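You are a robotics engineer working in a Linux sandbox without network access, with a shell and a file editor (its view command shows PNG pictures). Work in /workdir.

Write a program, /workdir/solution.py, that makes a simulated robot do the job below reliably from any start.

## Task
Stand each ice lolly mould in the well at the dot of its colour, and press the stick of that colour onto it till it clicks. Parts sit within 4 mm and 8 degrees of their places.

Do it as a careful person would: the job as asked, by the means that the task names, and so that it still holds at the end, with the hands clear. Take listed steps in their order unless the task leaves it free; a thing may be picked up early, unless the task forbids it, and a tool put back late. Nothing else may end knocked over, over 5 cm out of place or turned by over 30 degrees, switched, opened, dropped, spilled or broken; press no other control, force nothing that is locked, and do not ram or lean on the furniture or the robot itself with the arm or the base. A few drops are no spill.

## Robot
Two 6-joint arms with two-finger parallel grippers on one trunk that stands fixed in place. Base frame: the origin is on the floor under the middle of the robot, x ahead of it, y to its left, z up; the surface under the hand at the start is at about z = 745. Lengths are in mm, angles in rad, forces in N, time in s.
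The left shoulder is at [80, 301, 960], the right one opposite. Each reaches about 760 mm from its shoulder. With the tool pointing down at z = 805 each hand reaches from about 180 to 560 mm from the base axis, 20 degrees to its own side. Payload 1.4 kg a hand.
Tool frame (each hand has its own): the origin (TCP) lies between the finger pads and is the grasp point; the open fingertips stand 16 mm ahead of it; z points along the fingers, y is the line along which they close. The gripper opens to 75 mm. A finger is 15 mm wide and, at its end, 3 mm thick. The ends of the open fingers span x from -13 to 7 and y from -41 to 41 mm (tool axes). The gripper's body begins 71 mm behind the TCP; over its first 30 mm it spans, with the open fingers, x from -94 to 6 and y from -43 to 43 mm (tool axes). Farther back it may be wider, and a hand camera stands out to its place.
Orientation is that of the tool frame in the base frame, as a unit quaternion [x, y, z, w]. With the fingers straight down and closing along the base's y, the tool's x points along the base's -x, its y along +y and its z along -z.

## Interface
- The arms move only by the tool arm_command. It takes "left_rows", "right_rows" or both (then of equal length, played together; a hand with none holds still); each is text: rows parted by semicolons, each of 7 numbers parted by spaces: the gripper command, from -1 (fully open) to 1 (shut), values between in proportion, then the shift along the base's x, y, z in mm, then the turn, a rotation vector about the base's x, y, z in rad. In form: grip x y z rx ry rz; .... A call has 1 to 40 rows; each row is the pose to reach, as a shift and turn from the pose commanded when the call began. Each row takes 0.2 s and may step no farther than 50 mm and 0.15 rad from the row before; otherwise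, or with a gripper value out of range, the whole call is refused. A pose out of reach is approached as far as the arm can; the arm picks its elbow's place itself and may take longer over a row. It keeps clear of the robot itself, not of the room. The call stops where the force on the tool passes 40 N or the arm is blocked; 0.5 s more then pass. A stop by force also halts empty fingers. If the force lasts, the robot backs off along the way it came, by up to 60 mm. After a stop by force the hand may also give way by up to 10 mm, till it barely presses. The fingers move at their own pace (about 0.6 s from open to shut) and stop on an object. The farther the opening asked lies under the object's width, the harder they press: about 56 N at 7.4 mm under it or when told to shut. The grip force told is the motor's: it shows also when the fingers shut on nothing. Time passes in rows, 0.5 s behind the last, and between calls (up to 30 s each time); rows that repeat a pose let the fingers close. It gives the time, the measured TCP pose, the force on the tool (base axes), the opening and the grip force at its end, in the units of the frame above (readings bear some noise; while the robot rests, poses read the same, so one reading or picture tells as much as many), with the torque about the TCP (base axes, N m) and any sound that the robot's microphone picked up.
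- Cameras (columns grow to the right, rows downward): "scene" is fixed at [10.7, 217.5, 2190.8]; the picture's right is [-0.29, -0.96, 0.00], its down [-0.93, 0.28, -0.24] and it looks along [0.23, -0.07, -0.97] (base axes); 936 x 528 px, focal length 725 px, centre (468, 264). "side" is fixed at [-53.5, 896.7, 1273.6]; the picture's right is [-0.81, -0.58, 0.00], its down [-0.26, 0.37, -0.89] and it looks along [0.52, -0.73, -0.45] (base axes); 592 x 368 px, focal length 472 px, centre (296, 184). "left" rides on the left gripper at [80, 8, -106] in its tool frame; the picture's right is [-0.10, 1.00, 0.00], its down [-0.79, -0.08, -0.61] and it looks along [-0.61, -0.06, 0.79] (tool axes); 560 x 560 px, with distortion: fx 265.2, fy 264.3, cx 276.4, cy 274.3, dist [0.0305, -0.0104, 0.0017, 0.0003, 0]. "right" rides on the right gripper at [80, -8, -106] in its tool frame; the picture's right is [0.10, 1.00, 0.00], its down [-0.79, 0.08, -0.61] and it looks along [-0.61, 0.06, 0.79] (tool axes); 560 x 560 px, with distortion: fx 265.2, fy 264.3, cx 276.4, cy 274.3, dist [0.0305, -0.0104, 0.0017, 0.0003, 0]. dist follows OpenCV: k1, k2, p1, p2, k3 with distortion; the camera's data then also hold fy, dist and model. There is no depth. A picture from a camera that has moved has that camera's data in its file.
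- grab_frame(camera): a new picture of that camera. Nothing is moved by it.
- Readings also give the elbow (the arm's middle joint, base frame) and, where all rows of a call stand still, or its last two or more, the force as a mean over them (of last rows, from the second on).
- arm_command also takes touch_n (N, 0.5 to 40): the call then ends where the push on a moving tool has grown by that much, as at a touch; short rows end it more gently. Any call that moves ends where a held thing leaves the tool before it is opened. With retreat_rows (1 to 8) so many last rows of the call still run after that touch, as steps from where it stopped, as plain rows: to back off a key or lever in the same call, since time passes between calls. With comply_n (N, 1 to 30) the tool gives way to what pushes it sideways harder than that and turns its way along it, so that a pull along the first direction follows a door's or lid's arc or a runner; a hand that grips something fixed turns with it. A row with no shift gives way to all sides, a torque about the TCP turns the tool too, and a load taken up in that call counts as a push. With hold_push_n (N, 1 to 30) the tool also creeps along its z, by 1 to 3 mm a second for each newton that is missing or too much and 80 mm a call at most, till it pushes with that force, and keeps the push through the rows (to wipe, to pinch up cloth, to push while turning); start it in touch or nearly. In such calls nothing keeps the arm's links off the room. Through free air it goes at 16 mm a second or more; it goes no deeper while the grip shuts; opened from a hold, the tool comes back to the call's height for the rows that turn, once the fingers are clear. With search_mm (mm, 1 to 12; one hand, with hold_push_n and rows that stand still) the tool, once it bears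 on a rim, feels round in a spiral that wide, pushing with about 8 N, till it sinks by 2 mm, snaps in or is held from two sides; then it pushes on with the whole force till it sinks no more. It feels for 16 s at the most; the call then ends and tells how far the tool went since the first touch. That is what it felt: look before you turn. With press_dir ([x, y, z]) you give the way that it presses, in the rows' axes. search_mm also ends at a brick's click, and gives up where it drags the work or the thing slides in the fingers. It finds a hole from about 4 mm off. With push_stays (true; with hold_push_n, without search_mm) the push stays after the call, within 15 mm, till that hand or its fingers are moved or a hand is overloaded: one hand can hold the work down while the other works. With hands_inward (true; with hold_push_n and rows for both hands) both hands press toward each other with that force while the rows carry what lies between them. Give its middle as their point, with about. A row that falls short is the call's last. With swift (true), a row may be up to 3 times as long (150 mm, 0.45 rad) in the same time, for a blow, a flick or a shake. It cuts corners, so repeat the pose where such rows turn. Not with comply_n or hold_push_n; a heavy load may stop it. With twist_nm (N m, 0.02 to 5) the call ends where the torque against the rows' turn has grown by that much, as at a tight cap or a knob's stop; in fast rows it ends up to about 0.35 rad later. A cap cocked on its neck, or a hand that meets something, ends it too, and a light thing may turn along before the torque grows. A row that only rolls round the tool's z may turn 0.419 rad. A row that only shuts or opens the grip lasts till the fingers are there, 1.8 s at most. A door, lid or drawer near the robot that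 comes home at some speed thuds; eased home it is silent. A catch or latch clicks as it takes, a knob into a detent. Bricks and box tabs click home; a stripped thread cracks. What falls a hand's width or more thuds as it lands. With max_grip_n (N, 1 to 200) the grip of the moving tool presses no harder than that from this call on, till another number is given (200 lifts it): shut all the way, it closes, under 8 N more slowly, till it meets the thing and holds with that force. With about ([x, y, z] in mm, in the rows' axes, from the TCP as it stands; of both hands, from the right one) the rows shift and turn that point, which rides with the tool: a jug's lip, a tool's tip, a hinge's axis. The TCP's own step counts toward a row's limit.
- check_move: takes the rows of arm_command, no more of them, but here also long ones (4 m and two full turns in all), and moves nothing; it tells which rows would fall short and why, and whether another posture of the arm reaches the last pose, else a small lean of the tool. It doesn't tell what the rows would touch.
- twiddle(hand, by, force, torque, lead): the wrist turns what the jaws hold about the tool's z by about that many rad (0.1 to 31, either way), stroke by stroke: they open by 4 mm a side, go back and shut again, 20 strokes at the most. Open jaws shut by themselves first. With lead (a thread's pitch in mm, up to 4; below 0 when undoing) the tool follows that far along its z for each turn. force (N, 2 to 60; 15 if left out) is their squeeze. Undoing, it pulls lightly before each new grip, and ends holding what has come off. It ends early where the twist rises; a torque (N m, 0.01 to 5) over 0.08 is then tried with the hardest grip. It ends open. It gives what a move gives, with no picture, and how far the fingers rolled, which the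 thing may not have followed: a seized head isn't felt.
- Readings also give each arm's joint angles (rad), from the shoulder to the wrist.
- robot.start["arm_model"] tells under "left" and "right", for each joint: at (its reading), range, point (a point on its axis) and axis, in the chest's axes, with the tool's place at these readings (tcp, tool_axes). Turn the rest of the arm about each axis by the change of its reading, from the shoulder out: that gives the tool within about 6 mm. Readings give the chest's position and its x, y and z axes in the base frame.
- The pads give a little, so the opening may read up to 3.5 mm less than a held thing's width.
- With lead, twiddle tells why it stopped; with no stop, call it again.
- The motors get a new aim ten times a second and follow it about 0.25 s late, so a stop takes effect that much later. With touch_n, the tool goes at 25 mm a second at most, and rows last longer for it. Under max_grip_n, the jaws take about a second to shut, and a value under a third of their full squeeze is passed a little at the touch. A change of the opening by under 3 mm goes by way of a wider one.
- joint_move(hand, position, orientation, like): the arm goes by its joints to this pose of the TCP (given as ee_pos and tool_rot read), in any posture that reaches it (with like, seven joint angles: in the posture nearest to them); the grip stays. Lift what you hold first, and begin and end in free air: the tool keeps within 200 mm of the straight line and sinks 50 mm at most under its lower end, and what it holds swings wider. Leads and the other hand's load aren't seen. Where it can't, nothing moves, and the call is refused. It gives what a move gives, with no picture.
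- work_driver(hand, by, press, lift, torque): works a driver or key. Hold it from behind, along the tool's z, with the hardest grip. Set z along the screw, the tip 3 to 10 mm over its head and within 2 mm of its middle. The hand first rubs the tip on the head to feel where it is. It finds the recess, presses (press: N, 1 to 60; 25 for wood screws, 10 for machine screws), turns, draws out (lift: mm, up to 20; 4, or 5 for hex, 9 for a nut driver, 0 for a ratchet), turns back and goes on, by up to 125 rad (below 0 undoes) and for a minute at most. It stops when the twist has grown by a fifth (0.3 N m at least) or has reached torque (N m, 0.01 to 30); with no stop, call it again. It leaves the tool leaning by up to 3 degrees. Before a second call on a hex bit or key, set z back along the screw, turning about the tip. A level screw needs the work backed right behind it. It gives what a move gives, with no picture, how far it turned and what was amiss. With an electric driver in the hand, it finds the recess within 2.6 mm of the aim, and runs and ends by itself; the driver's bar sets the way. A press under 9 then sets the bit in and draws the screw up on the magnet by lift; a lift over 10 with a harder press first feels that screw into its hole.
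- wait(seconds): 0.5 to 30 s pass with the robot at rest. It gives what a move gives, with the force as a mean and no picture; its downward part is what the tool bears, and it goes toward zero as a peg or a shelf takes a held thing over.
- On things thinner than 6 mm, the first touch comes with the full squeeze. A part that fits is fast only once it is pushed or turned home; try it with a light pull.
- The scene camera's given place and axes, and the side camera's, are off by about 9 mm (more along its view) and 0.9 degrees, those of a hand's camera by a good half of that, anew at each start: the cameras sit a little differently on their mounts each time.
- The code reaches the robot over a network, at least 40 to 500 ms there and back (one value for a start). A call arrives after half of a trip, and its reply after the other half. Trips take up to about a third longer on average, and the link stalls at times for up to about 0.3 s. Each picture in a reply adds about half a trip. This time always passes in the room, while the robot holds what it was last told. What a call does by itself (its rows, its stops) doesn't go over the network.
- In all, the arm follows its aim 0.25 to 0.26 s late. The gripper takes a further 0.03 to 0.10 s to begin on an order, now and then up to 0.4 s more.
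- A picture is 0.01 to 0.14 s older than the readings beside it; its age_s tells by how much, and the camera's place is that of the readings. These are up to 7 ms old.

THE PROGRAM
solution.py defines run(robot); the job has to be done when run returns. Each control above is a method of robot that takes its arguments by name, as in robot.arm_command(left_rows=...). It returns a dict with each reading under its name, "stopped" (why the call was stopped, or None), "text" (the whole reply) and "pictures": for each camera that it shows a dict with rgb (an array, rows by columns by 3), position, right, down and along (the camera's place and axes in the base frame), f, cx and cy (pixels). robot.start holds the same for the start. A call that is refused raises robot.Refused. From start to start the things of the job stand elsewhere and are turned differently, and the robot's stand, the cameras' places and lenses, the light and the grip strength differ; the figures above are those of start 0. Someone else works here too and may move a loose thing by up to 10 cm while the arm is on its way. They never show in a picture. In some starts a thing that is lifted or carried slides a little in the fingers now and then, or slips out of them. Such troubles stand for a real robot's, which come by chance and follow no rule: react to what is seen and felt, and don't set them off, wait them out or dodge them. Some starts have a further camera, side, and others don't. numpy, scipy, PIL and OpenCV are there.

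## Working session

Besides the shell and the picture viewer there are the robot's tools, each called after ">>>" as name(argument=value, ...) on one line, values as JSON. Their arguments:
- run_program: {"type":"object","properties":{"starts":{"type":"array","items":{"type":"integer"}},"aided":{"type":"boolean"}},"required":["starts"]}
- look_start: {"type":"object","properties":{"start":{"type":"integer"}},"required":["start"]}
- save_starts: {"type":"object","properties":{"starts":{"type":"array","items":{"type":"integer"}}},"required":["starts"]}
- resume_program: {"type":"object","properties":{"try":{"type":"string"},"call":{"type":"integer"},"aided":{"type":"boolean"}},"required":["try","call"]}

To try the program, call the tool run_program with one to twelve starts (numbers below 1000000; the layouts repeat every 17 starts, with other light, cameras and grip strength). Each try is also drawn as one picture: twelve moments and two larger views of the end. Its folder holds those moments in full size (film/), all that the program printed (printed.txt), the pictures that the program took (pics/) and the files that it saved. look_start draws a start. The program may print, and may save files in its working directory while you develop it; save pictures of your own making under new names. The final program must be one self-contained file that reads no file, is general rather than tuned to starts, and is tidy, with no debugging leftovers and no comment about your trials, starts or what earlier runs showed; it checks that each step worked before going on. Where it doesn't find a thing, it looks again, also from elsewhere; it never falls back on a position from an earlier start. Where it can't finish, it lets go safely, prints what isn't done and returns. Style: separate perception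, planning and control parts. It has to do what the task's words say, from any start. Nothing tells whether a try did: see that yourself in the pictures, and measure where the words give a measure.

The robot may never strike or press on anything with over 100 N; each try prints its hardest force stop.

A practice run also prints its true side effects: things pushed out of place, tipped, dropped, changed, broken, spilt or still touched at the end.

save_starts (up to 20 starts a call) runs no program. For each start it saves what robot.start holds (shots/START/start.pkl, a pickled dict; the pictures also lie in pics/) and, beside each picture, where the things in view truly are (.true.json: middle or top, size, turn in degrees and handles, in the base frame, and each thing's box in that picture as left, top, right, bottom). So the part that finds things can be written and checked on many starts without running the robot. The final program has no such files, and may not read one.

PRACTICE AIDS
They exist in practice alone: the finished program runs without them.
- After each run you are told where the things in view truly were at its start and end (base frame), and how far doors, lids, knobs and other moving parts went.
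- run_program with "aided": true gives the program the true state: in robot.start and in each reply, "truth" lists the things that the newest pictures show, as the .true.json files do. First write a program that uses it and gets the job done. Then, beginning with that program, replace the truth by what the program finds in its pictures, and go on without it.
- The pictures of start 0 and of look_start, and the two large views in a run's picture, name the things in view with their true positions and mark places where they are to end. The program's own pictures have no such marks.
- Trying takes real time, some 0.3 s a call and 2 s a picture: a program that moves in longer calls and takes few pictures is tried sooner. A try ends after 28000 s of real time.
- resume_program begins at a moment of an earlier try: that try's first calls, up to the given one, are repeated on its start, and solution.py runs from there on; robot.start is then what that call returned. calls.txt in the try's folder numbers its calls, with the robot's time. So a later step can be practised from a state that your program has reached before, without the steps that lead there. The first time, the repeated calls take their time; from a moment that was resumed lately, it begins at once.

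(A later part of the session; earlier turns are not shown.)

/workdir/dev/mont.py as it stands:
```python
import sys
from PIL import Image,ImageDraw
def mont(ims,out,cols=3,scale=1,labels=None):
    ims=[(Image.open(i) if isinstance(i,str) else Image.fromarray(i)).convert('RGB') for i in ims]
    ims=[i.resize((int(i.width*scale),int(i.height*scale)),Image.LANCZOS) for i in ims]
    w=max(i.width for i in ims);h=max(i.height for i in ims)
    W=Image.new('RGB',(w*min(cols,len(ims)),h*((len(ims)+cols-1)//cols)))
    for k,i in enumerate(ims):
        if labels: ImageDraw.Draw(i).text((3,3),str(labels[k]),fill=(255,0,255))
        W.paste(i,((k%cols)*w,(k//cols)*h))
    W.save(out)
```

>>> run_program(starts=[73,74,75,76,77,78])

```text
start 73: the program ran to its end; ended at 891 s after 433 calls; force stops 0; side effects: none; picture: runs/039_start73/film.png
truly, at the start (base frame, mm): white lolly stand middle [516.0, 180.0, 763.0], turned -90.0 degrees; red lolly mould middle [586.0, 480.0, 785.0], turned 175.0 degrees; orange lolly mould middle [417.0, 521.0, 785.0], turned 99.0 degrees; yellow lolly mould middle [559.0, 407.0, 785.0], turned 76.0 degrees; green lolly mould middle [375.0, 361.0, 781.0], turned -170.0 degrees; blue lolly mould middle [476.0, 393.0, 785.0], turned -132.0 degrees; red lolly stick middle [461.0, -75.0, 802.0], turned -90.0 degrees; orange lolly stick middle [527.0, -352.0, 762.0], turned -91.0 degrees; yellow lolly stick middle [490.0, -142.0, 802.0], turned -176.0 degrees; green lolly stick middle [493.0, -6.0, 766.0], turned 95.0 degrees; blue lolly stick middle [610.0, -26.0, 766.0], turned -180.0 degrees; teal tray middle [493.0, 446.0, 751.0], turned -86.0 degrees; grey tray middle [511.0, -75.0, 775.0], turned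 -90.0 degrees
truly, at the end (base frame, mm): white lolly stand middle [516.0, 180.0, 763.0], turned -90.0 degrees; red lolly mould middle [516.0, 272.0, 791.0], turned 91.0 degrees; orange lolly mould middle [516.0, 226.0, 791.0], turned 91.0 degrees; yellow lolly mould middle [516.0, 180.0, 791.0], turned 92.0 degrees; green lolly mould middle [516.0, 134.0, 791.0], turned 91.0 degrees; blue lolly mould middle [517.0, 88.0, 791.0], turned -89.0 degrees; red lolly stick middle [517.0, 272.0, 818.0], turned -89.0 degrees; orange lolly stick middle [517.0, 226.0, 819.0], turned 91.0 degrees; yellow lolly stick middle [516.0, 180.0, 818.0], turned -88.0 degrees; green lolly stick middle [516.0, 134.0, 819.0], turned -88.0 degrees; blue lolly stick middle [517.0, 88.0, 819.0], turned -89.0 degrees; teal tray middle [494.0, 446.0, 751.0], turned -86.0 degrees
All five moulds stand in their wells, with their sticks clicked on.

start 74: the program ran to its end; ended at 1031 s after 477 calls; force stops 0; side effects: none; picture: runs/039_start74/film.png
truly, at the start (base frame, mm): white lolly stand middle [506.0, 244.0, 763.0], turned -44.0 degrees; red lolly mould middle [553.0, 552.0, 785.0], turned -76.0 degrees; orange lolly mould middle [472.0, 694.0, 781.0], turned -151.0 degrees; yellow lolly mould middle [540.0, 412.0, 785.0], turned 21.0 degrees; green lolly mould middle [441.0, 427.0, 785.0], turned -45.0 degrees; blue lolly mould middle [461.0, 485.0, 785.0], turned -93.0 degrees; red lolly stick middle [423.0, -27.0, 766.0], turned -140.0 degrees; orange lolly stick middle [560.0, -110.0, 802.0], turned 24.0 degrees; yellow lolly stick middle [491.0, -106.0, 770.0], turned -118.0 degrees; green lolly stick middle [427.0, 52.0, 764.0], turned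 40.0 degrees; blue lolly stick middle [589.0, 19.0, 766.0], turned 30.0 degrees; teal tray middle [511.0, 485.0, 751.0], turned -90.0 degrees; grey tray middle [511.0, -25.0, 775.0], turned -90.0 degrees
truly, at the end (base frame, mm): white lolly stand middle [506.0, 244.0, 763.0], turned -44.0 degrees; red lolly mould middle [439.0, 307.0, 791.0], turned -44.0 degrees; orange lolly mould middle [473.0, 276.0, 791.0], turned -44.0 degrees; yellow lolly mould middle [506.0, 244.0, 791.0], turned 138.0 degrees; green lolly mould middle [540.0, 212.0, 791.0], turned -44.0 degrees; blue lolly mould middle [573.0, 181.0, 791.0], turned -45.0 degrees; red lolly stick middle [439.0, 307.0, 819.0], turned 137.0 degrees; orange lolly stick middle [473.0, 276.0, 818.0], turned 134.0 degrees; yellow lolly stick middle [507.0, 244.0, 818.0], turned -42.0 degrees; green lolly stick middle [540.0, 213.0, 818.0], turned -42.0 degrees; blue lolly stick middle [573.0, 181.0, 818.0], turned -46.0 degrees; teal tray middle [511.0, 485.0, 751.0], turned -90.0 degrees
All five moulds stand in their wells, with their sticks clicked on.

start 75: the program ran to its end; ended at 1084 s after 471 calls; force stops 0; side effects: none; picture: runs/039_start75/film.png
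truly, at the start (base frame, mm): white lolly stand middle [484.0, 257.0, 763.0], turned -35.0 degrees; red lolly mould middle [562.0, 581.0, 785.0], turned -126.0 degrees; orange lolly mould middle [487.0, 586.0, 785.0], turned -166.0 degrees; yellow lolly mould middle [561.0, 506.0, 785.0], turned -88.0 degrees; green lolly mould middle [461.0, 478.0, 785.0], turned -81.0 degrees; blue lolly mould middle [360.0, 608.0, 781.0], turned -164.0 degrees; red lolly stick middle [372.0, 86.0, 762.0], turned -85.0 degrees; orange lolly stick middle [718.0, -156.0, 762.0], turned -70.0 degrees; yellow lolly stick middle [508.0, -99.0, 758.0], turned -105.0 degrees; green lolly stick middle [426.0, 83.0, 764.0], turned -86.0 degrees; blue lolly stick middle [601.0, 105.0, 769.0], turned 107.0 degrees; teal tray middle [511.0, 535.0, 751.0], turned -90.0 degrees
truly, at the end (base frame, mm): white lolly stand middle [484.0, 258.0, 763.0], turned -35.0 degrees; red lolly mould middle [408.0, 310.0, 791.0], turned -34.0 degrees; orange lolly mould middle [446.0, 284.0, 791.0], turned 145.0 degrees; yellow lolly mould middle [484.0, 258.0, 791.0], turned -34.0 degrees; green lolly mould middle [522.0, 232.0, 791.0], turned -34.0 degrees; blue lolly mould middle [560.0, 206.0, 791.0], turned -34.0 degrees; red lolly stick middle [408.0, 310.0, 819.0], turned 147.0 degrees; orange lolly stick middle [446.0, 284.0, 819.0], turned -36.0 degrees; yellow lolly stick middle [484.0, 257.0, 818.0], turned -35.0 degrees; green lolly stick middle [522.0, 232.0, 818.0], turned 146.0 degrees; blue lolly stick middle [560.0, 206.0, 818.0], turned -36.0 degrees; teal tray middle [511.0, 535.0, 751.0], turned -90.0 degrees
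All five moulds stand in their wells, with their sticks clicked on.

start 76: the program ran to its end; ended at 936 s after 459 calls; force stops 0; side effects: none; picture: runs/039_start76/film.png
truly, at the start (base frame, mm): white lolly stand middle [558.0, 174.0, 763.0], turned -93.0 degrees; red lolly mould middle [649.0, 409.0, 785.0], turned -84.0 degrees; orange lolly mould middle [511.0, 493.0, 785.0], turned -97.0 degrees; yellow lolly mould middle [574.0, 372.0, 785.0], turned 134.0 degrees; green lolly mould middle [471.0, 288.0, 781.0], turned 3.0 degrees; blue lolly mould middle [472.0, 414.0, 785.0], turned 55.0 degrees; red lolly stick middle [363.0, -162.0, 762.0], turned 160.0 degrees; orange lolly stick middle [645.0, -153.0, 764.0], turned -148.0 degrees; yellow lolly stick middle [403.0, -281.0, 762.0], turned 31.0 degrees; green lolly stick middle [467.0, -15.0, 768.0], turned 155.0 degrees; blue lolly stick middle [638.0, -60.0, 766.0], turned -42.0 degrees; teal tray middle [561.0, 435.0, 751.0], turned -90.0 degrees
truly, at the end (base frame, mm): white lolly stand middle [558.0, 174.0, 763.0], turned -93.0 degrees; red lolly mould middle [564.0, 266.0, 791.0], turned -93.0 degrees; orange lolly mould middle [561.0, 220.0, 791.0], turned -92.0 degrees; yellow lolly mould middle [559.0, 174.0, 791.0], turned 86.0 degrees; green lolly mould middle [555.0, 128.0, 791.0], turned 88.0 degrees; blue lolly mould middle [554.0, 82.0, 791.0], turned 88.0 degrees; red lolly stick middle [564.0, 266.0, 818.0], turned 87.0 degrees; orange lolly stick middle [561.0, 220.0, 818.0], turned 89.0 degrees; yellow lolly stick middle [558.0, 174.0, 818.0], turned -94.0 degrees; green lolly stick middle [556.0, 128.0, 818.0], turned -91.0 degrees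; blue lolly stick middle [554.0, 82.0, 819.0], turned -92.0 degrees
All five moulds stand in their wells, with their sticks clicked on.

start 77: the program ran to its end; ended at 830 s after 421 calls; force stops 0; side effects: none; picture: runs/039_start77/film.png
truly, at the start (base frame, mm): white lolly stand middle [501.0, 184.0, 763.0], turned -95.0 degrees; red lolly mould middle [732.0, 484.0, 781.0], turned 175.0 degrees; orange lolly mould middle [432.0, 510.0, 785.0], turned -1.0 degrees; yellow lolly mould middle [534.0, 405.0, 785.0], turned 125.0 degrees; green lolly mould middle [445.0, 382.0, 785.0], turned 91.0 degrees; blue lolly mould middle [412.0, 436.0, 785.0], turned -87.0 degrees; red lolly stick middle [461.0, -75.0, 802.0], turned -90.0 degrees; orange lolly stick middle [601.0, -179.0, 762.0], turned 63.0 degrees; yellow lolly stick middle [239.0, -67.0, 762.0], turned 151.0 degrees; green lolly stick middle [497.0, 9.0, 772.0], turned 117.0 degrees; blue lolly stick middle [604.0, -89.0, 766.0], turned 0.0 degrees; teal tray middle [462.0, 441.0, 751.0], turned -84.0 degrees; ice lolly leaflet middle [738.0, 161.0, 878.0], turned -90.0 degrees; grey tray middle [511.0, -75.0, 775.0], turned -90.0 degrees
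truly, at the end (base frame, mm): white lolly stand middle [502.0, 184.0, 763.0], turned -95.0 degrees; red lolly mould middle [510.0, 275.0, 791.0], turned 85.0 degrees; orange lolly mould middle [505.0, 230.0, 791.0], turned -94.0 degrees; yellow lolly mould middle [502.0, 184.0, 791.0], turned 86.0 degrees; green lolly mould middle [498.0, 138.0, 791.0], turned 86.0 degrees; blue lolly mould middle [494.0, 93.0, 791.0], turned -95.0 degrees; red lolly stick middle [510.0, 275.0, 819.0], turned -94.0 degrees; orange lolly stick middle [505.0, 230.0, 818.0], turned -94.0 degrees; yellow lolly stick middle [503.0, 184.0, 818.0], turned 87.0 degrees; green lolly stick middle [498.0, 138.0, 818.0], turned 86.0 degrees; blue lolly stick middle [495.0, 92.0, 819.0], turned 86.0 degrees; teal tray middle [462.0, 441.0, 751.0], turned -84.0 degrees
All five moulds stand in their wells, with their sticks clicked on.

start 78: the program ran to its end; ended at 767 s after 391 calls; force stops 0; side effects: none; picture: runs/039_start78/film.png
truly, at the start (base frame, mm): white lolly stand middle [516.0, 130.0, 763.0], turned -90.0 degrees; red lolly mould middle [568.0, 434.0, 785.0], turned -86.0 degrees; orange lolly mould middle [507.0, 579.0, 781.0], turned -91.0 degrees; yellow lolly mould middle [610.0, 382.0, 785.0], turned -104.0 degrees; green lolly mould middle [505.0, 321.0, 785.0], turned -143.0 degrees; blue lolly mould middle [370.0, 478.0, 781.0], turned -13.0 degrees; red lolly stick middle [430.0, -131.0, 766.0], turned -136.0 degrees; orange lolly stick middle [561.0, -150.0, 802.0], turned -90.0 degrees; yellow lolly stick middle [324.0, -287.0, 762.0], turned -115.0 degrees; green lolly stick middle [371.0, -48.0, 762.0], turned -74.0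 degrees; blue lolly stick middle [559.0, -42.0, 802.0], turned 127.0 degrees; teal tray middle [521.0, 373.0, 751.0], turned -89.0 degrees; grey tray middle [511.0, -125.0, 775.0], turned -90.0 degrees
truly, at the end (base frame, mm): white lolly stand middle [516.0, 130.0, 763.0], turned -90.0 degrees; red lolly mould middle [516.0, 222.0, 791.0], turned -89.0 degrees; orange lolly mould middle [516.0, 176.0, 791.0], turned -89.0 degrees; yellow lolly mould middle [517.0, 130.0, 791.0], turned -90.0 degrees; green lolly mould middle [516.0, 84.0, 791.0], turned -89.0 degrees; blue lolly mould middle [516.0, 38.0, 791.0], turned -89.0 degrees; red lolly stick middle [517.0, 222.0, 819.0], turned 92.0 degrees; orange lolly stick middle [516.0, 176.0, 818.0], turned -89.0 degrees; yellow lolly stick middle [517.0, 130.0, 819.0], turned -89.0 degrees; green lolly stick middle [515.0, 84.0, 819.0], turned -88.0 degrees; blue lolly stick middle [516.0, 38.0, 818.0], turned 92.0 degrees; teal tray middle [521.0, 373.0, 751.0], turned -89.0 degrees
All five moulds stand in their wells, with their sticks clicked on.
```

```bash
cd /workdir && export OMP_NUM_THREADS=1 OPENBLAS_NUM_THREADS=1; rm -f v/a.png; python3 dev/ends.py 039; for d in runs/039_*; do echo == $d; cat $d/printed.txt | head -30; done
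```

```text
== runs/039_start73
All five moulds stand in their wells, with their sticks clicked on.
== runs/039_start74
All five moulds stand in their wells, with their sticks clicked on.
== runs/039_start75
All five moulds stand in their wells, with their sticks clicked on.
== runs/039_start76
All five moulds stand in their wells, with their sticks clicked on.
== runs/039_start77
All five moulds stand in their wells, with their sticks clicked on.
== runs/039_start78
All five moulds stand in their wells, with their sticks clicked on.
```

View /workdir/v/a.png

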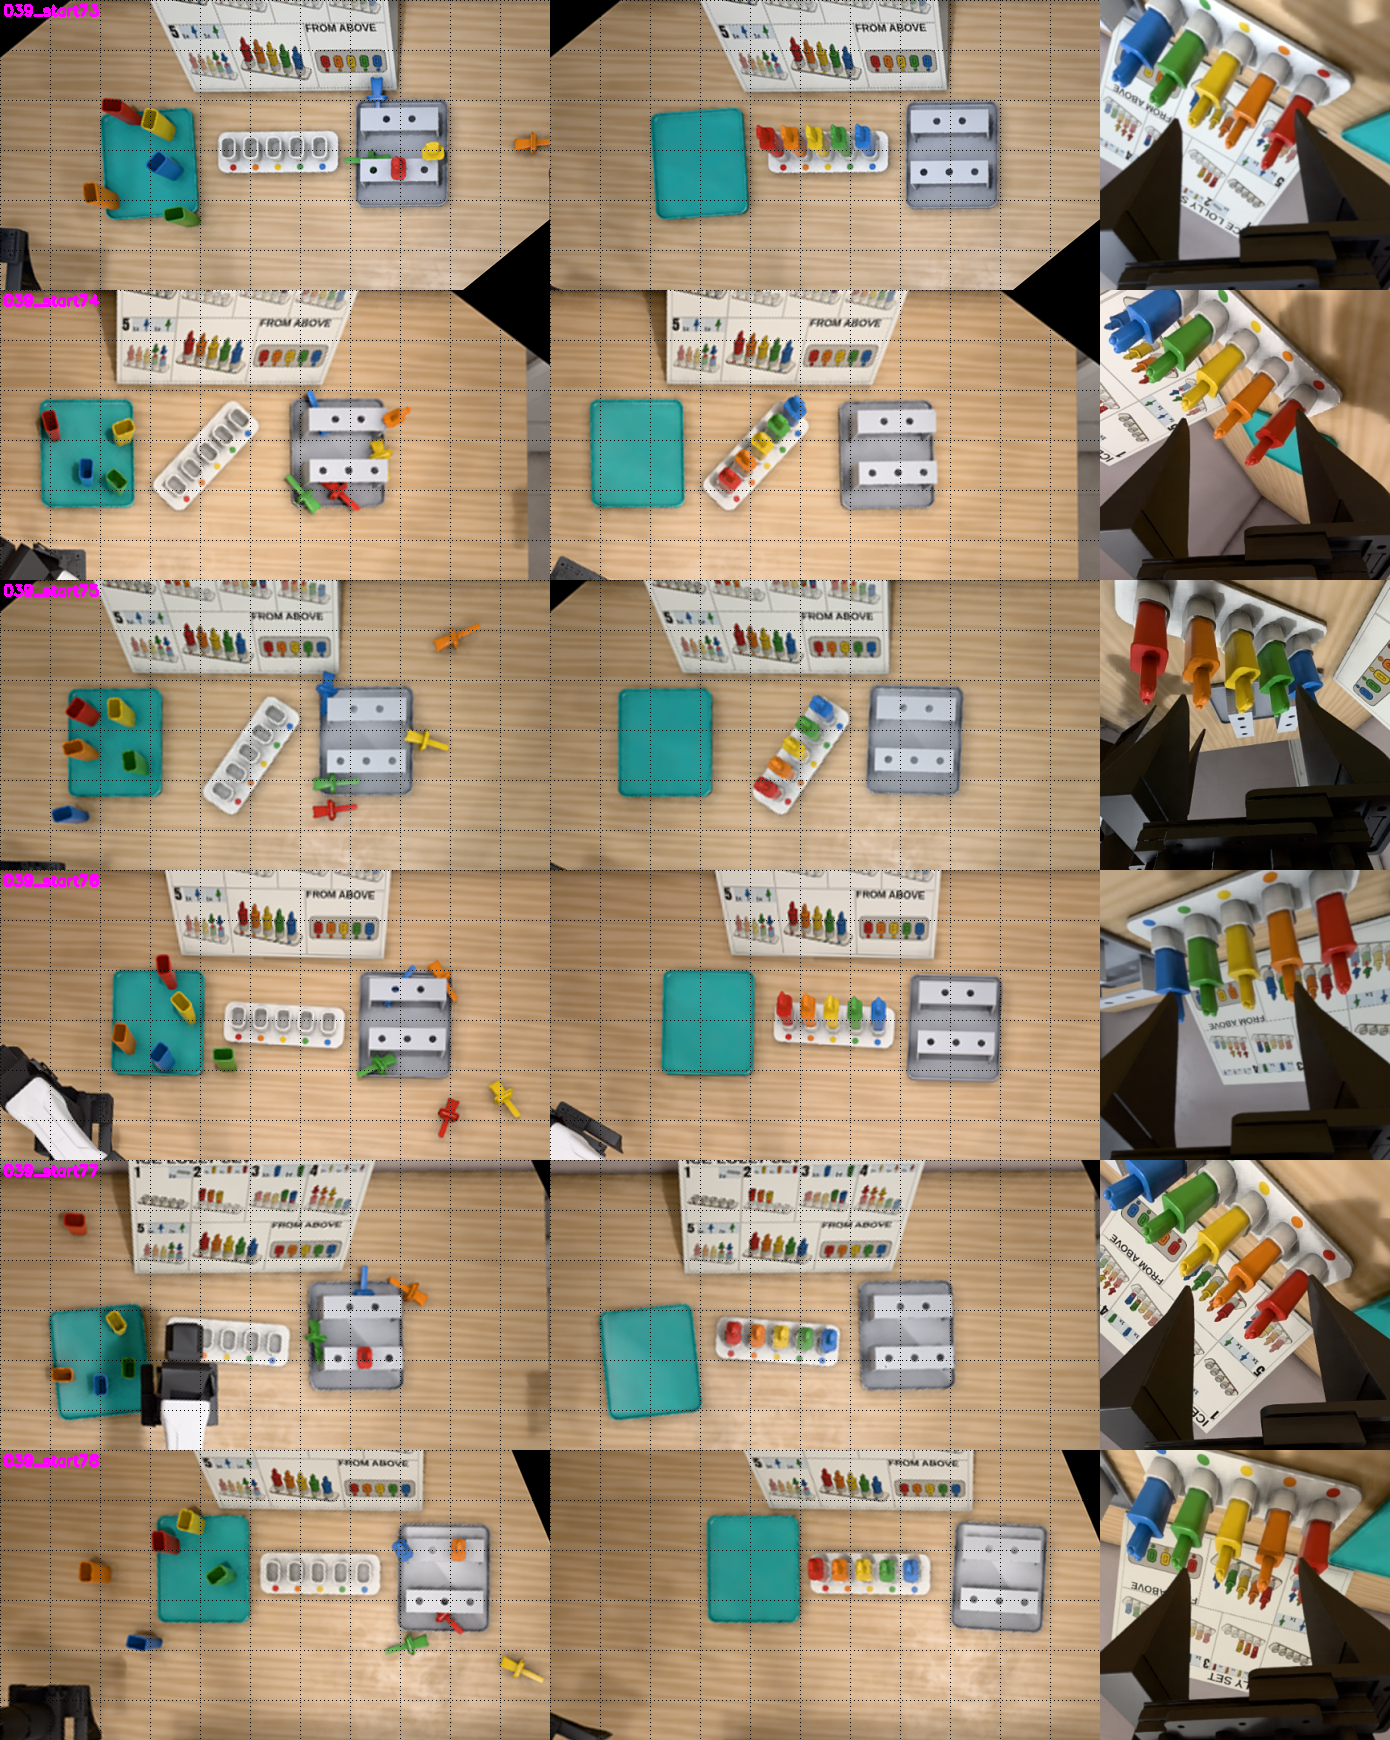

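>>> run_program(starts=[79,80,81,82,83])

```text
start 79: the program ran to its end; ended at 887 s after 431 calls; force stops 0; side effects: none; picture: runs/040_start79/film.png
truly, at the start (base frame, mm): white lolly stand middle [505.0, 238.0, 763.0], turned -91.0 degrees; red lolly mould middle [586.0, 505.0, 785.0], turned -89.0 degrees; orange lolly mould middle [359.0, 599.0, 781.0], turned 30.0 degrees; yellow lolly mould middle [568.0, 428.0, 785.0], turned -87.0 degrees; green lolly mould middle [353.0, 463.0, 781.0], turned -46.0 degrees; blue lolly mould middle [423.0, 524.0, 785.0], turned -92.0 degrees; red lolly stick middle [500.0, -40.0, 766.0], turned -70.0 degrees; orange lolly stick middle [562.0, -114.0, 803.0], turned -152.0 degrees; yellow lolly stick middle [317.0, 37.0, 762.0], turned -117.0 degrees; green lolly stick middle [262.0, 137.0, 762.0], turned 145.0 degrees; blue lolly stick middle [529.0, 59.0, 769.0], turned -90.0 degrees; teal tray middle [511.0, 485.0, 751.0], turned -90.0 degrees; grey tray middle [511.0, -25.0, 775.0], turned -90.0 degrees
truly, at the end (base frame, mm): white lolly stand middle [505.0, 238.0, 763.0], turned -91.0 degrees; red lolly mould middle [507.0, 330.0, 791.0], turned -91.0 degrees; orange lolly mould middle [506.0, 284.0, 791.0], turned -91.0 degrees; yellow lolly mould middle [506.0, 238.0, 791.0], turned -90.0 degrees; green lolly mould middle [505.0, 192.0, 791.0], turned -91.0 degrees; blue lolly mould middle [504.0, 146.0, 791.0], turned -91.0 degrees; red lolly stick middle [507.0, 330.0, 819.0], turned -90.0 degrees; orange lolly stick middle [505.0, 284.0, 819.0], turned -92.0 degrees; yellow lolly stick middle [506.0, 238.0, 819.0], turned -90.0 degrees; green lolly stick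 middle [505.0, 192.0, 819.0], turned 90.0 degrees; blue lolly stick middle [504.0, 146.0, 818.0], turned -91.0 degrees; teal tray middle [511.0, 485.0, 751.0], turned -90.0 degrees
Trouble: the green mould isn't seen where it was
All five moulds stand in their wells, with their sticks clicked on.

start 80: the program ran to its end; ended at 949 s after 412 calls; force stops 0; side effects: none; picture: runs/040_start80/film.png
truly, at the start (base frame, mm): white lolly stand middle [520.0, 175.0, 763.0], turned -90.0 degrees; red lolly mould middle [709.0, 517.0, 781.0], turned -17.0 degrees; orange lolly mould middle [436.0, 503.0, 785.0], turned -16.0 degrees; yellow lolly mould middle [545.0, 396.0, 785.0], turned -22.0 degrees; green lolly mould middle [476.0, 391.0, 785.0], turned 27.0 degrees; blue lolly mould middle [432.0, 439.0, 785.0], turned -78.0 degrees; red lolly stick middle [484.0, -17.0, 770.0], turned 111.0 degrees; orange lolly stick middle [560.0, -121.0, 802.0], turned -88.0 degrees; yellow lolly stick middle [496.0, -110.0, 766.0], turned 121.0 degrees; green lolly stick middle [361.0, 233.0, 763.0], turned 165.0 degrees; blue lolly stick middle [558.0, -71.0, 802.0], turned -88.0 degrees; teal tray middle [481.0, 452.0, 751.0], turned -75.0 degrees; grey tray middle [509.0, -98.0, 775.0], turned -88.0 degrees
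truly, at the end (base frame, mm): white lolly stand middle [520.0, 175.0, 763.0], turned -90.0 degrees; red lolly mould middle [519.0, 267.0, 791.0], turned -89.0 degrees; orange lolly mould middle [519.0, 221.0, 791.0], turned -88.0 degrees; yellow lolly mould middle [519.0, 176.0, 791.0], turned -91.0 degrees; green lolly mould middle [521.0, 130.0, 791.0], turned 91.0 degrees; blue lolly mould middle [520.0, 83.0, 791.0], turned -90.0 degrees; red lolly stick middle [519.0, 267.0, 819.0], turned 91.0 degrees; orange lolly stick middle [520.0, 221.0, 819.0], turned -88.0 degrees; yellow lolly stick middle [520.0, 176.0, 819.0], turned 88.0 degrees; green lolly stick middle [521.0, 130.0, 819.0], turned -89.0 degrees; blue lolly stick middle [520.0, 83.0, 818.0], turned -89.0 degrees; teal tray middle [481.0, 452.0, 751.0], turned -75.0 degrees
All five moulds stand in their wells, with their sticks clicked on.

start 81: the program ran to its end; ended at 1064 s after 419 calls; force stops 0; side effects: none; picture: runs/040_start81/film.png
truly, at the start (base frame, mm): white lolly stand middle [486.0, 138.0, 763.0], turned -152.0 degrees; red lolly mould middle [489.0, 392.0, 785.0], turned -112.0 degrees; orange lolly mould middle [463.0, 501.0, 785.0], turned -53.0 degrees; yellow lolly mould middle [588.0, 298.0, 781.0], turned -64.0 degrees; green lolly mould middle [471.0, 282.0, 781.0], turned -102.0 degrees; blue lolly mould middle [452.0, 448.0, 785.0], turned -96.0 degrees; red lolly stick middle [461.0, -75.0, 802.0], turned -90.0 degrees; orange lolly stick middle [561.0, -100.0, 802.0], turned -90.0 degrees; yellow lolly stick middle [409.0, -86.0, 766.0], turned -166.0 degrees; green lolly stick middle [426.0, -18.0, 766.0], turned 107.0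 degrees; blue lolly stick middle [518.0, -39.0, 766.0], turned -14.0 degrees; teal tray middle [502.0, 445.0, 751.0], turned -93.0 degrees; grey tray middle [511.0, -75.0, 775.0], turned -90.0 degrees
truly, at the end (base frame, mm): white lolly stand middle [486.0, 138.0, 763.0], turned -152.0 degrees; red lolly mould middle [568.0, 181.0, 791.0], turned -152.0 degrees; orange lolly mould middle [527.0, 159.0, 791.0], turned -151.0 degrees; yellow lolly mould middle [486.0, 138.0, 791.0], turned -151.0 degrees; green lolly mould middle [446.0, 116.0, 791.0], turned -150.0 degrees; blue lolly mould middle [405.0, 95.0, 791.0], turned -150.0 degrees; red lolly stick middle [568.0, 181.0, 818.0], turned -151.0 degrees; orange lolly stick middle [527.0, 159.0, 818.0], turned -150.0 degrees; yellow lolly stick middle [487.0, 137.0, 819.0], turned 31.0 degrees; green lolly stick middle [446.0, 115.0, 819.0], turned 30.0 degrees; blue lolly stick middle [405.0, 95.0, 819.0], turned 30.0 degrees; teal tray middle [502.0, 445.0, 751.0], turned -93.0 degrees
All five moulds stand in their wells, with their sticks clicked on.

start 82: the program ran to its end; ended at 949 s after 455 calls; force stops 0; side effects: none; picture: runs/040_start82/film.png
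truly, at the start (base frame, mm): white lolly stand middle [531.0, 238.0, 763.0], turned -75.0 degrees; red lolly mould middle [547.0, 523.0, 785.0], turned 131.0 degrees; orange lolly mould middle [470.0, 508.0, 785.0], turned -136.0 degrees; yellow lolly mould middle [596.0, 444.0, 785.0], turned 4.0 degrees; green lolly mould middle [396.0, 339.0, 781.0], turned 156.0 degrees; blue lolly mould middle [457.0, 420.0, 785.0], turned 117.0 degrees; red lolly stick middle [461.0, -25.0, 802.0], turned -90.0 degrees; orange lolly stick middle [527.0, -87.0, 766.0], turned 26.0 degrees; yellow lolly stick middle [406.0, -283.0, 762.0], turned 61.0 degrees; green lolly stick middle [391.0, 35.0, 762.0], turned 4.0 degrees; blue lolly stick middle [632.0, -48.0, 762.0], turned 165.0 degrees; teal tray middle [511.0, 485.0, 751.0], turned -90.0 degrees
truly, at the end (base frame, mm): white lolly stand middle [531.0, 238.0, 763.0], turned -75.0 degrees; red lolly mould middle [509.0, 327.0, 791.0], turned 105.0 degrees; orange lolly mould middle [520.0, 283.0, 791.0], turned -76.0 degrees; yellow lolly mould middle [532.0, 238.0, 791.0], turned -76.0 degrees; green lolly mould middle [543.0, 194.0, 791.0], turned 104.0 degrees; blue lolly mould middle [555.0, 149.0, 791.0], turned 105.0 degrees; red lolly stick middle [509.0, 327.0, 818.0], turned -76.0 degrees; orange lolly stick middle [520.0, 283.0, 819.0], turned -76.0 degrees; yellow lolly stick middle [532.0, 238.0, 818.0], turned -77.0 degrees; green lolly stick middle [543.0, 194.0, 818.0], turned -76.0 degrees; blue lolly stick middle [555.0, 149.0, 819.0], turned -75.0 degrees; teal tray middle [511.0, 485.0, 751.0], turned -90.0 degrees
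All five moulds stand in their wells, with their sticks clicked on.

start 83: the program ran to its end; ended at 1399 s after 582 calls; force stops 0; side effects: none; picture: runs/040_start83/film.png
truly, at the start (base frame, mm): white lolly stand middle [515.0, 185.0, 763.0], turned -82.0 degrees; red lolly mould middle [552.0, 508.0, 785.0], turned -145.0 degrees; orange lolly mould middle [306.0, 480.0, 781.0], turned -89.0 degrees; yellow lolly mould middle [561.0, 406.0, 785.0], turned -88.0 degrees; green lolly mould middle [477.0, 424.0, 785.0], turned -172.0 degrees; blue lolly mould middle [477.0, 592.0, 781.0], turned 69.0 degrees; red lolly stick middle [461.0, -75.0, 802.0], turned -90.0 degrees; orange lolly stick middle [786.0, -64.0, 762.0], turned 3.0 degrees; yellow lolly stick middle [434.0, -153.0, 802.0], turned 58.0 degrees; green lolly stick middle [480.0, 136.0, 779.0], turned -30.0 degrees; blue lolly stick middle [532.0, -17.0, 766.0], turned -7.0 degrees; teal tray middle [511.0, 435.0, 751.0], turned -90.0 degrees; grey tray middle [511.0, -75.0, 775.0], turned -90.0 degrees
truly, at the end (base frame, mm): white lolly stand middle [515.0, 185.0, 763.0], turned -82.0 degrees; red lolly mould middle [502.0, 276.0, 791.0], turned -80.0 degrees; orange lolly mould middle [508.0, 230.0, 791.0], turned -81.0 degrees; yellow lolly mould middle [515.0, 185.0, 791.0], turned -80.0 degrees; green lolly mould middle [522.0, 139.0, 791.0], turned 101.0 degrees; blue lolly mould middle [529.0, 94.0, 791.0], turned 99.0 degrees; red lolly stick middle [503.0, 276.0, 818.0], turned 99.0 degrees; orange lolly stick middle [509.0, 230.0, 819.0], turned 98.0 degrees; yellow lolly stick middle [516.0, 185.0, 818.0], turned 100.0 degrees; green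 lolly stick middle [523.0, 139.0, 818.0], turned -80.0 degrees; blue lolly stick middle [529.0, 94.0, 819.0], turned 100.0 degrees; teal tray middle [511.0, 435.0, 751.0], turned -90.0 degrees
All five moulds stand in their wells, with their sticks clicked on.
```

```bash
cd /workdir && export OMP_NUM_THREADS=1 OPENBLAS_NUM_THREADS=1; rm -f v/a.png; python3 dev/ends.py 040; for d in runs/038_* runs/039_* runs/040_*; do echo "== $d  clicks: $(grep -ci 'snap\|click' $d/calls.txt)"; cat $d/printed.txt | head -30; done
head -5 runs/040_start79/calls.txt; cmp solution.py dev/final_038.py && echo same
```

```text
== runs/038_start67  clicks: 0
Trouble: the yellow mould slipped out of the fingers
Trouble: the green mould slipped out of the fingers
Trouble: the blue mould slipped out of the fingers
Trouble: the green mould isn't seen where it was expected
Trouble: the green mould isn't seen where it was expected
Trouble: the red stick isn't seen where it was expected
Trouble: the red stick isn't seen where it was expected
Trouble: the red stick isn't seen where it was expected
Trouble: the orange mould isn't seen where it was expected
All five moulds stand in their wells, with their sticks clicked on.
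== runs/038_start68  clicks: 0
All five moulds stand in their wells, with their sticks clicked on.
== runs/038_start69  clicks: 0
All five moulds stand in their wells, with their sticks clicked on.
== runs/038_start70  clicks: 0
All five moulds stand in their wells, with their sticks clicked on.
== runs/038_start71  clicks: 0
All five moulds stand in their wells, with their sticks clicked on.
== runs/038_start72  clicks: 0
All five moulds stand in their wells, with their sticks clicked on.
== runs/039_start73  clicks: 0
All five moulds stand in their wells, with their sticks clicked on.
== runs/039_start74  clicks: 0
All five moulds stand in their wells, with their sticks clicked on.
== runs/039_start75  clicks: 0
All five moulds stand in their wells, with their sticks clicked on.
== runs/039_start76  clicks: 0
All five moulds stand in their wells, with their sticks clicked on.
== runs/039_start77  clicks: 0
All five moulds stand in their wells, with their sticks clicked on.
== runs/039_start78  clicks: 0
All five moulds stand in their wells, with their sticks clicked on.
== runs/040_start79  clicks: 0
Trouble: the green mould isn't seen where it was
All five moulds stand in their wells, with their sticks clicked on.
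== runs/040_start80  clicks: 0
All five moulds stand in their wells, with their sticks clicked on.
== runs/040_start81  clicks: 0
All five moulds stand in their wells, with their sticks clicked on.
== runs/040_start82  clicks: 0
All five moulds stand in their wells, with their sticks clicked on.
== runs/040_start83  clicks: 0
All five moulds stand in their wells, with their sticks clicked on.
1 3.6 s arm_command
2 7.1 s arm_command
3 7.2 s grab_frame
4 9.9 s grab_frame
5 13.7 s arm_command
same
```

View /workdir/v/a.png

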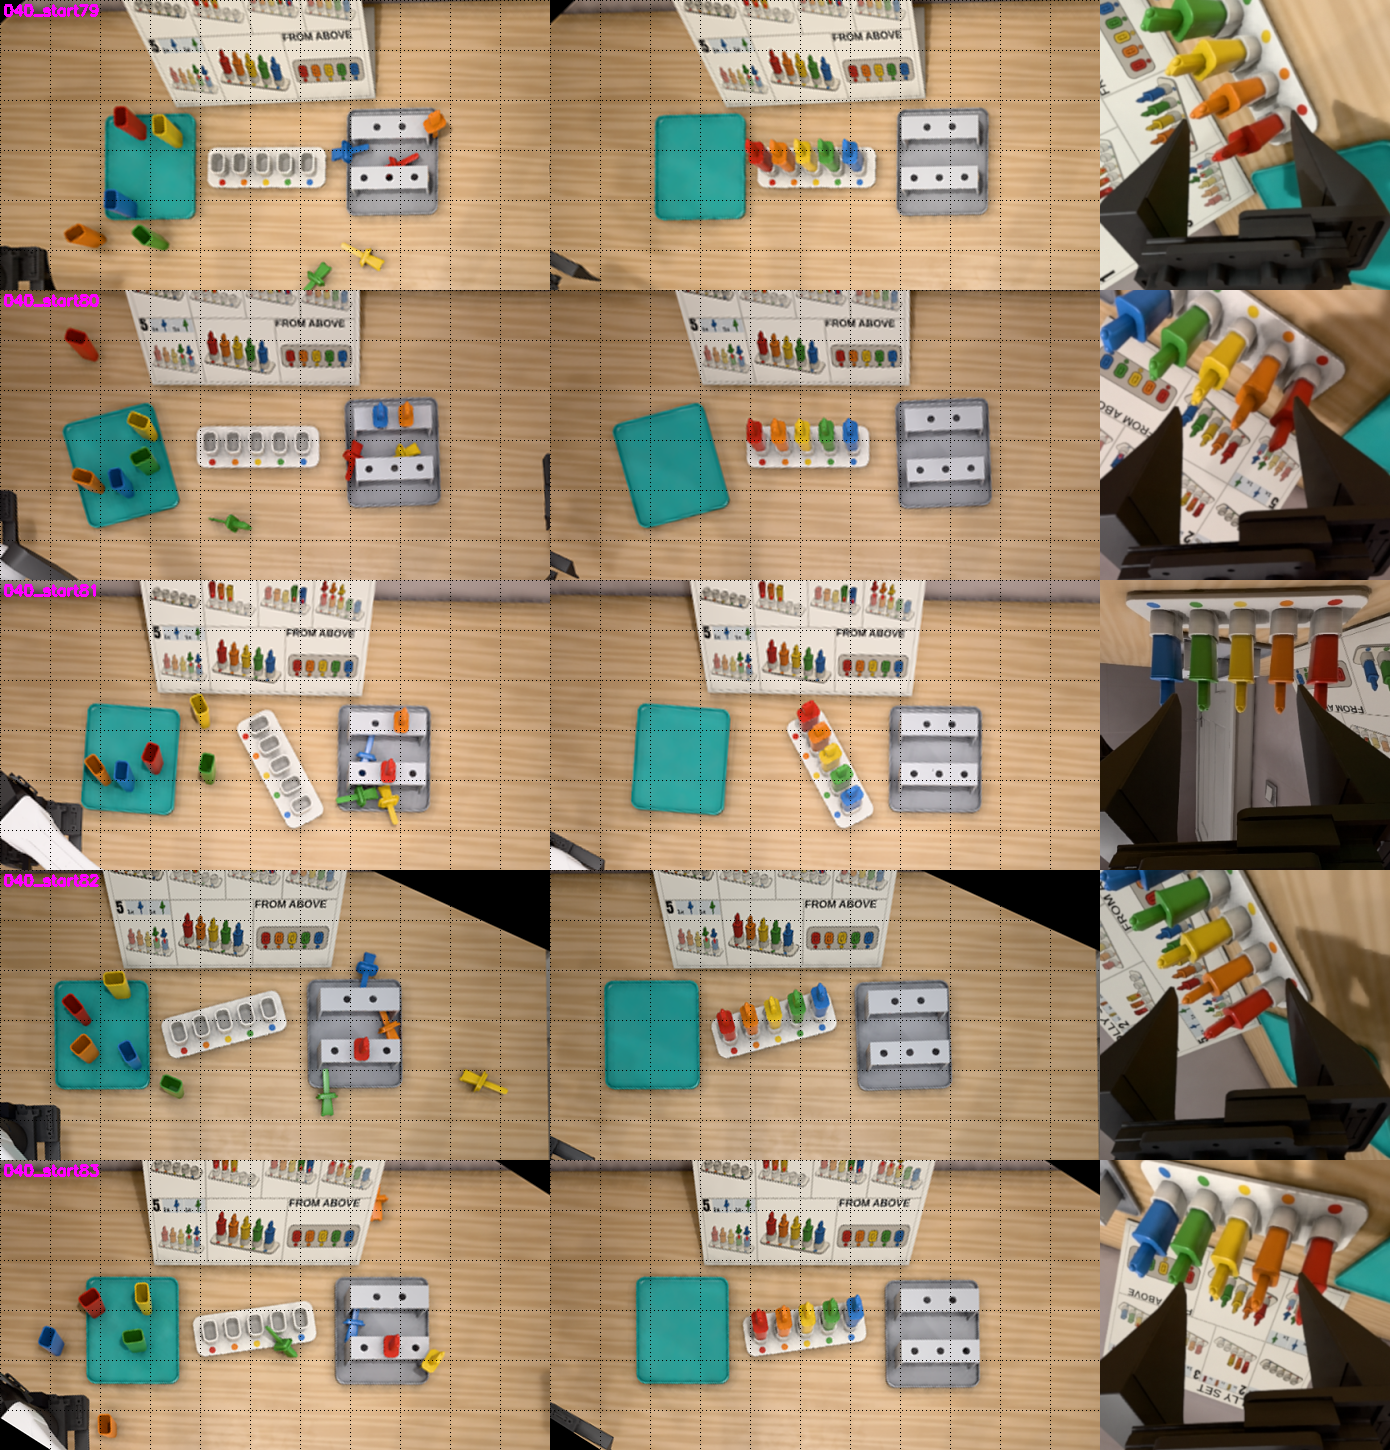

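View /workdir/runs/040_start79/film.png

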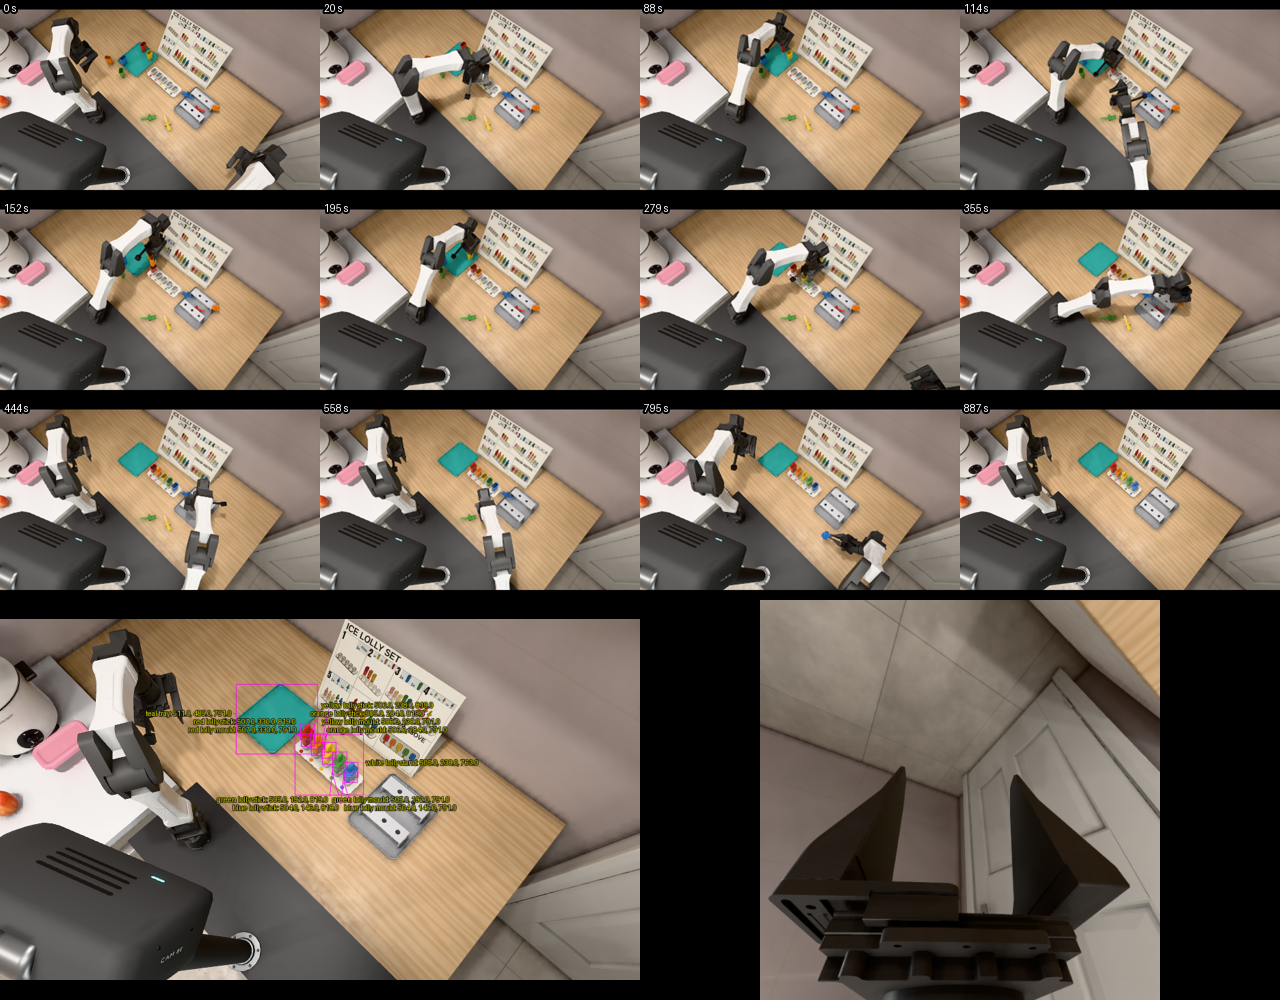

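```bash
cd /workdir && python3 -m py_compile solution.py && echo compiles; grep -n '^import\|^from' solution.py; echo '-- file/truth/debug words:'; grep -n -i 'open(\|imread\|imwrite\|pickle\|np.load\|np.save\|truth\|debug\|trial\|start [0-9]\|layout\|TODO' solution.py | head -20; echo '-- prints:'; grep -n 'print(' solution.py; echo '-- click handling:'; grep -n -i 'heard\|snap\|clicked' solution.py | head -40
```

```text
compiles
6:import itertools
7:from collections import Counter, namedtuple
8:from contextlib import contextmanager, suppress
9:from functools import cached_property, lru_cache
11:import cv2
12:import numpy as np
13:from scipy.linalg import block_diag
14:from scipy.sparse.csgraph import shortest_path
15:from scipy.spatial import ConvexHull
16:from scipy.spatial.transform import Rotation
-- file/truth/debug words:
2267:    def open(self, hand, opening=OPEN):
2275:        self.open(hand, opening)
2323:            self.open(hand)
2347:        self.open(vantage[0])
2421:        self.open(hand, grasp["opening"])
-- prints:
477:        return footprint(self, self.robot) > 0
705:def footprint(view, bodies):
1315:                unknown = view.masked | (footprint(view, [b for b in bodies if b[0].radius < 70]) > 0)
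1339:            excluded = cv2.dilate(footprint(view, known), np.ones((7, 7), np.uint8)) | view.masked
2774:            print(f"Trouble: {trouble}")
2787:        print("Not done: " + ", ".join(undone) if undone else "All five moulds stand in their wells, with their sticks clicked on.")
-- click handling:
946:        self.found = self.sure = self.home = self.clicked = False
1031:        """The other part of a thing's colour; a stick that is clicked on goes with its mould to the pose T."""
1088:        """Lets a mould that was let go in its well have sunk all the way; a stick that has clicked is home for good."""
1093:        elif part.clicked:
1101:        """Notes whether a part that has not clicked and that no hand holds is home; if so, it rides on the stand from now on."""
2081:        self.snaps, self.adrift = 0, set()
2090:        self.snaps += "snap" in str(reply.get("heard"))
2586:        snaps = self.arms.snaps
2590:            if self.arms.snaps == snaps:
2593:        part.clicked = part.kind == "stick" and self.arms.snaps > snaps
2619:        snaps, aim = self.arms.snaps, np.zeros(3)
2624:            if self.arms.snaps > snaps:
2633:        if not part.clicked and not world.review(part):
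2693:        found = self.planner.fetch_rake(far, [p for p in world.parts if p.sure and p is not far and not p.clicked and not world.riders(p)])
2787:        print("Not done: " + ", ".join(undone) if undone else "All five moulds stand in their wells, with their sticks clicked on.")
```

```bash
cd /workdir && tail -150 solution.py
```

```text
class Job:
    """First the moulds, then the sticks; after any trouble it looks again and plans anew."""

    PATIENCE, MOST_STEPS = 12, 200

    def __init__(self, robot):
        self.robot, self.skills = robot, Skills(robot)
        self.world, self.planner = self.skills.world, self.skills.planner
        self.tries, self.eased, self.raked, self.unfound = Counter(), Counter(), Counter(), set()
        self.part, self.far, self.aside, self.inspected, self.fumbles = None, None, False, False, 0

    def waiting(self):
        return [part for part in self.world.parts if not part.home and self.tries[part] < self.PATIENCE]

    def due(self):
        """The parts whose turn it is, those tried least first."""
        moulds = [part for part in self.waiting() if part.kind == "mould"]
        return sorted(moulds or [part for part in self.waiting() if self.world.twin(part).home], key=lambda part: self.tries[part] // 2)

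    def choose(self, parts):
        """The next part to pick, its pick, and whether it only goes out of the way."""
        for effort in range(len(LEAST_GAPS)):
            options = []
            for part in parts:
                blockers = self.planner.in_the_way(part)
                target, aside = (blockers[0], True) if blockers else (part, False)
                if not target.sure:
                    return target, None, aside
                pick = self.planner.fetch(target, effort, aside)
                if pick:
                    options.append((target, pick, aside))
                    if pick.cost < 9:
                        break
            if options:
                return min(options, key=lambda option: option[1].cost)
        self.tries[parts[0]] += 2
        return parts[0], None, False

    def search(self, part):
        self.part = part
        self.tries[part] += 1
        self.skills.search(part)
        if not part.found:
            self.unfound.add(part)
            raise Trouble(f"the {part} isn't found")
        self.unfound.discard(part)

    def fetch_rake(self, far):
        """Picks a part to draw a far one nearer with; False if none will do."""
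        world = self.world
        self.raked[far] += 1
        found = self.planner.fetch_rake(far, [p for p in world.parts if p.sure and p is not far and not p.clicked and not world.riders(p)])
        if found:
            self.part, pick = found
            self.skills.pick(self.part, pick)
            self.far, self.aside = far, self.part.kind == "stick" and not world.twin(self.part).home
        return bool(found)

    def fetch_next(self):
        self.far, self.inspected, self.fumbles = None, False, 0
        if any(self.raked[part] < 4 and self.planner.too_far(part) and self.fetch_rake(part) for part in self.due()):
            return
        self.part, pick, self.aside = self.choose(self.due())
        if self.part.sure and (pick is None or pick.cost > 9) and 4 * self.eased[self.part] <= self.tries[self.part]:
            if shifting := self.planner.easing(self.part, 4 + 3 * self.eased[self.part]):
                self.eased[self.part] += 1
                return self.skills.shift_rack(shifting)
        if pick:
            self.skills.pick(self.part, pick)
        else:
            self.search(self.part)

    def carry_on(self, part, hand):
        """The next step with a part that is in a hand; after three fumbles it is laid down, to be picked afresh."""
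        skills, self.part = self.skills, part
        if self.tries[part] > self.PATIENCE + 2:
            return skills.set_down(part, hand)
        if not part.sure:
            return skills.examine(part, hand)
        far, self.far = self.far, None
        if far and (raking := self.planner.raking(far, part, hand, grasp_as_held(part, self.world.tools[hand].gap + 1)[None])):
            return skills.rake(far, part, hand, raking.way)
        move = self.planner.onward(part, hand, self.aside or self.fumbles > 2 or self.tries[part] >= self.PATIENCE)
        self.fumbles += 1
        if isinstance(move, Seating):
            skills.seat(part, hand, move.way)
        elif isinstance(move, Handover):
            skills.hand_over(part, hand, move)
        else:
            self.tries[part] += 1
            skills.lay(part, hand, move) if move else skills.set_down(part, hand)
        self.fumbles = 0

    def put_rack_back(self):
        self.part, self.inspected = self.world.rack, False
        self.tries[self.part] += 2
        if shifting := self.planner.restoring():
            self.skills.shift_rack(shifting)

    def step(self):
        """Does the next thing; False when nothing is left to do."""
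        world, skills, self.part = self.world, self.skills, None
        for mould in world.moulds.values():
            if world.surveyed and not mould.home and not world.in_hand(mould):
                world.review(mould)
        if not world.surveyed:
            skills.survey()
        elif any(fixture.found and not fixture.sure for fixture in world.fixtures):
            skills.overview()
        elif doubted := [part for part in world.parts if part.home and not part.sure]:
            skills.recheck(world.moulds[doubted[0].colour])
        elif held := [(part, hand) for hand in HANDS for part in world.held(hand)]:
            self.carry_on(*held[0])
        elif lost := [part for part in self.waiting() if not part.sure and part not in self.unfound]:
            self.search(lost[0])
        elif self.due():
            self.fetch_next()
        elif not self.inspected:
            self.inspected = True
            skills.overview()
            skills.confirm(world.stand)
        elif world.rack_astray() and self.tries[world.rack] < self.PATIENCE:
            self.put_rack_back()
        else:
            return False
        return True

    def attempt(self, action, *arguments):
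        """Runs an action and gives its result; a trouble counts against the part in hand."""
        try:
            return action(*arguments)
        except (Trouble, self.robot.Refused) as trouble:
            print(f"Trouble: {trouble}")
            self.tries[self.part] += 1
            return True

    def run(self):
        for _ in range(self.MOST_STEPS):
            if not self.attempt(self.step) or self.tries[None] > self.PATIENCE:
                break
        for hand in HANDS:
            for part in self.world.held(hand):
                self.attempt(self.skills.set_down, part, hand)
            self.attempt(self.skills.park, hand)
        undone = [str(part) for part in self.world.parts if not part.home] + ["putting the rack back"] * int(self.world.rack_astray())
        print("Not done: " + ", ".join(undone) if undone else "All five moulds stand in their wells, with their sticks clicked on.")


def run(robot):
    Job(robot).run()
```

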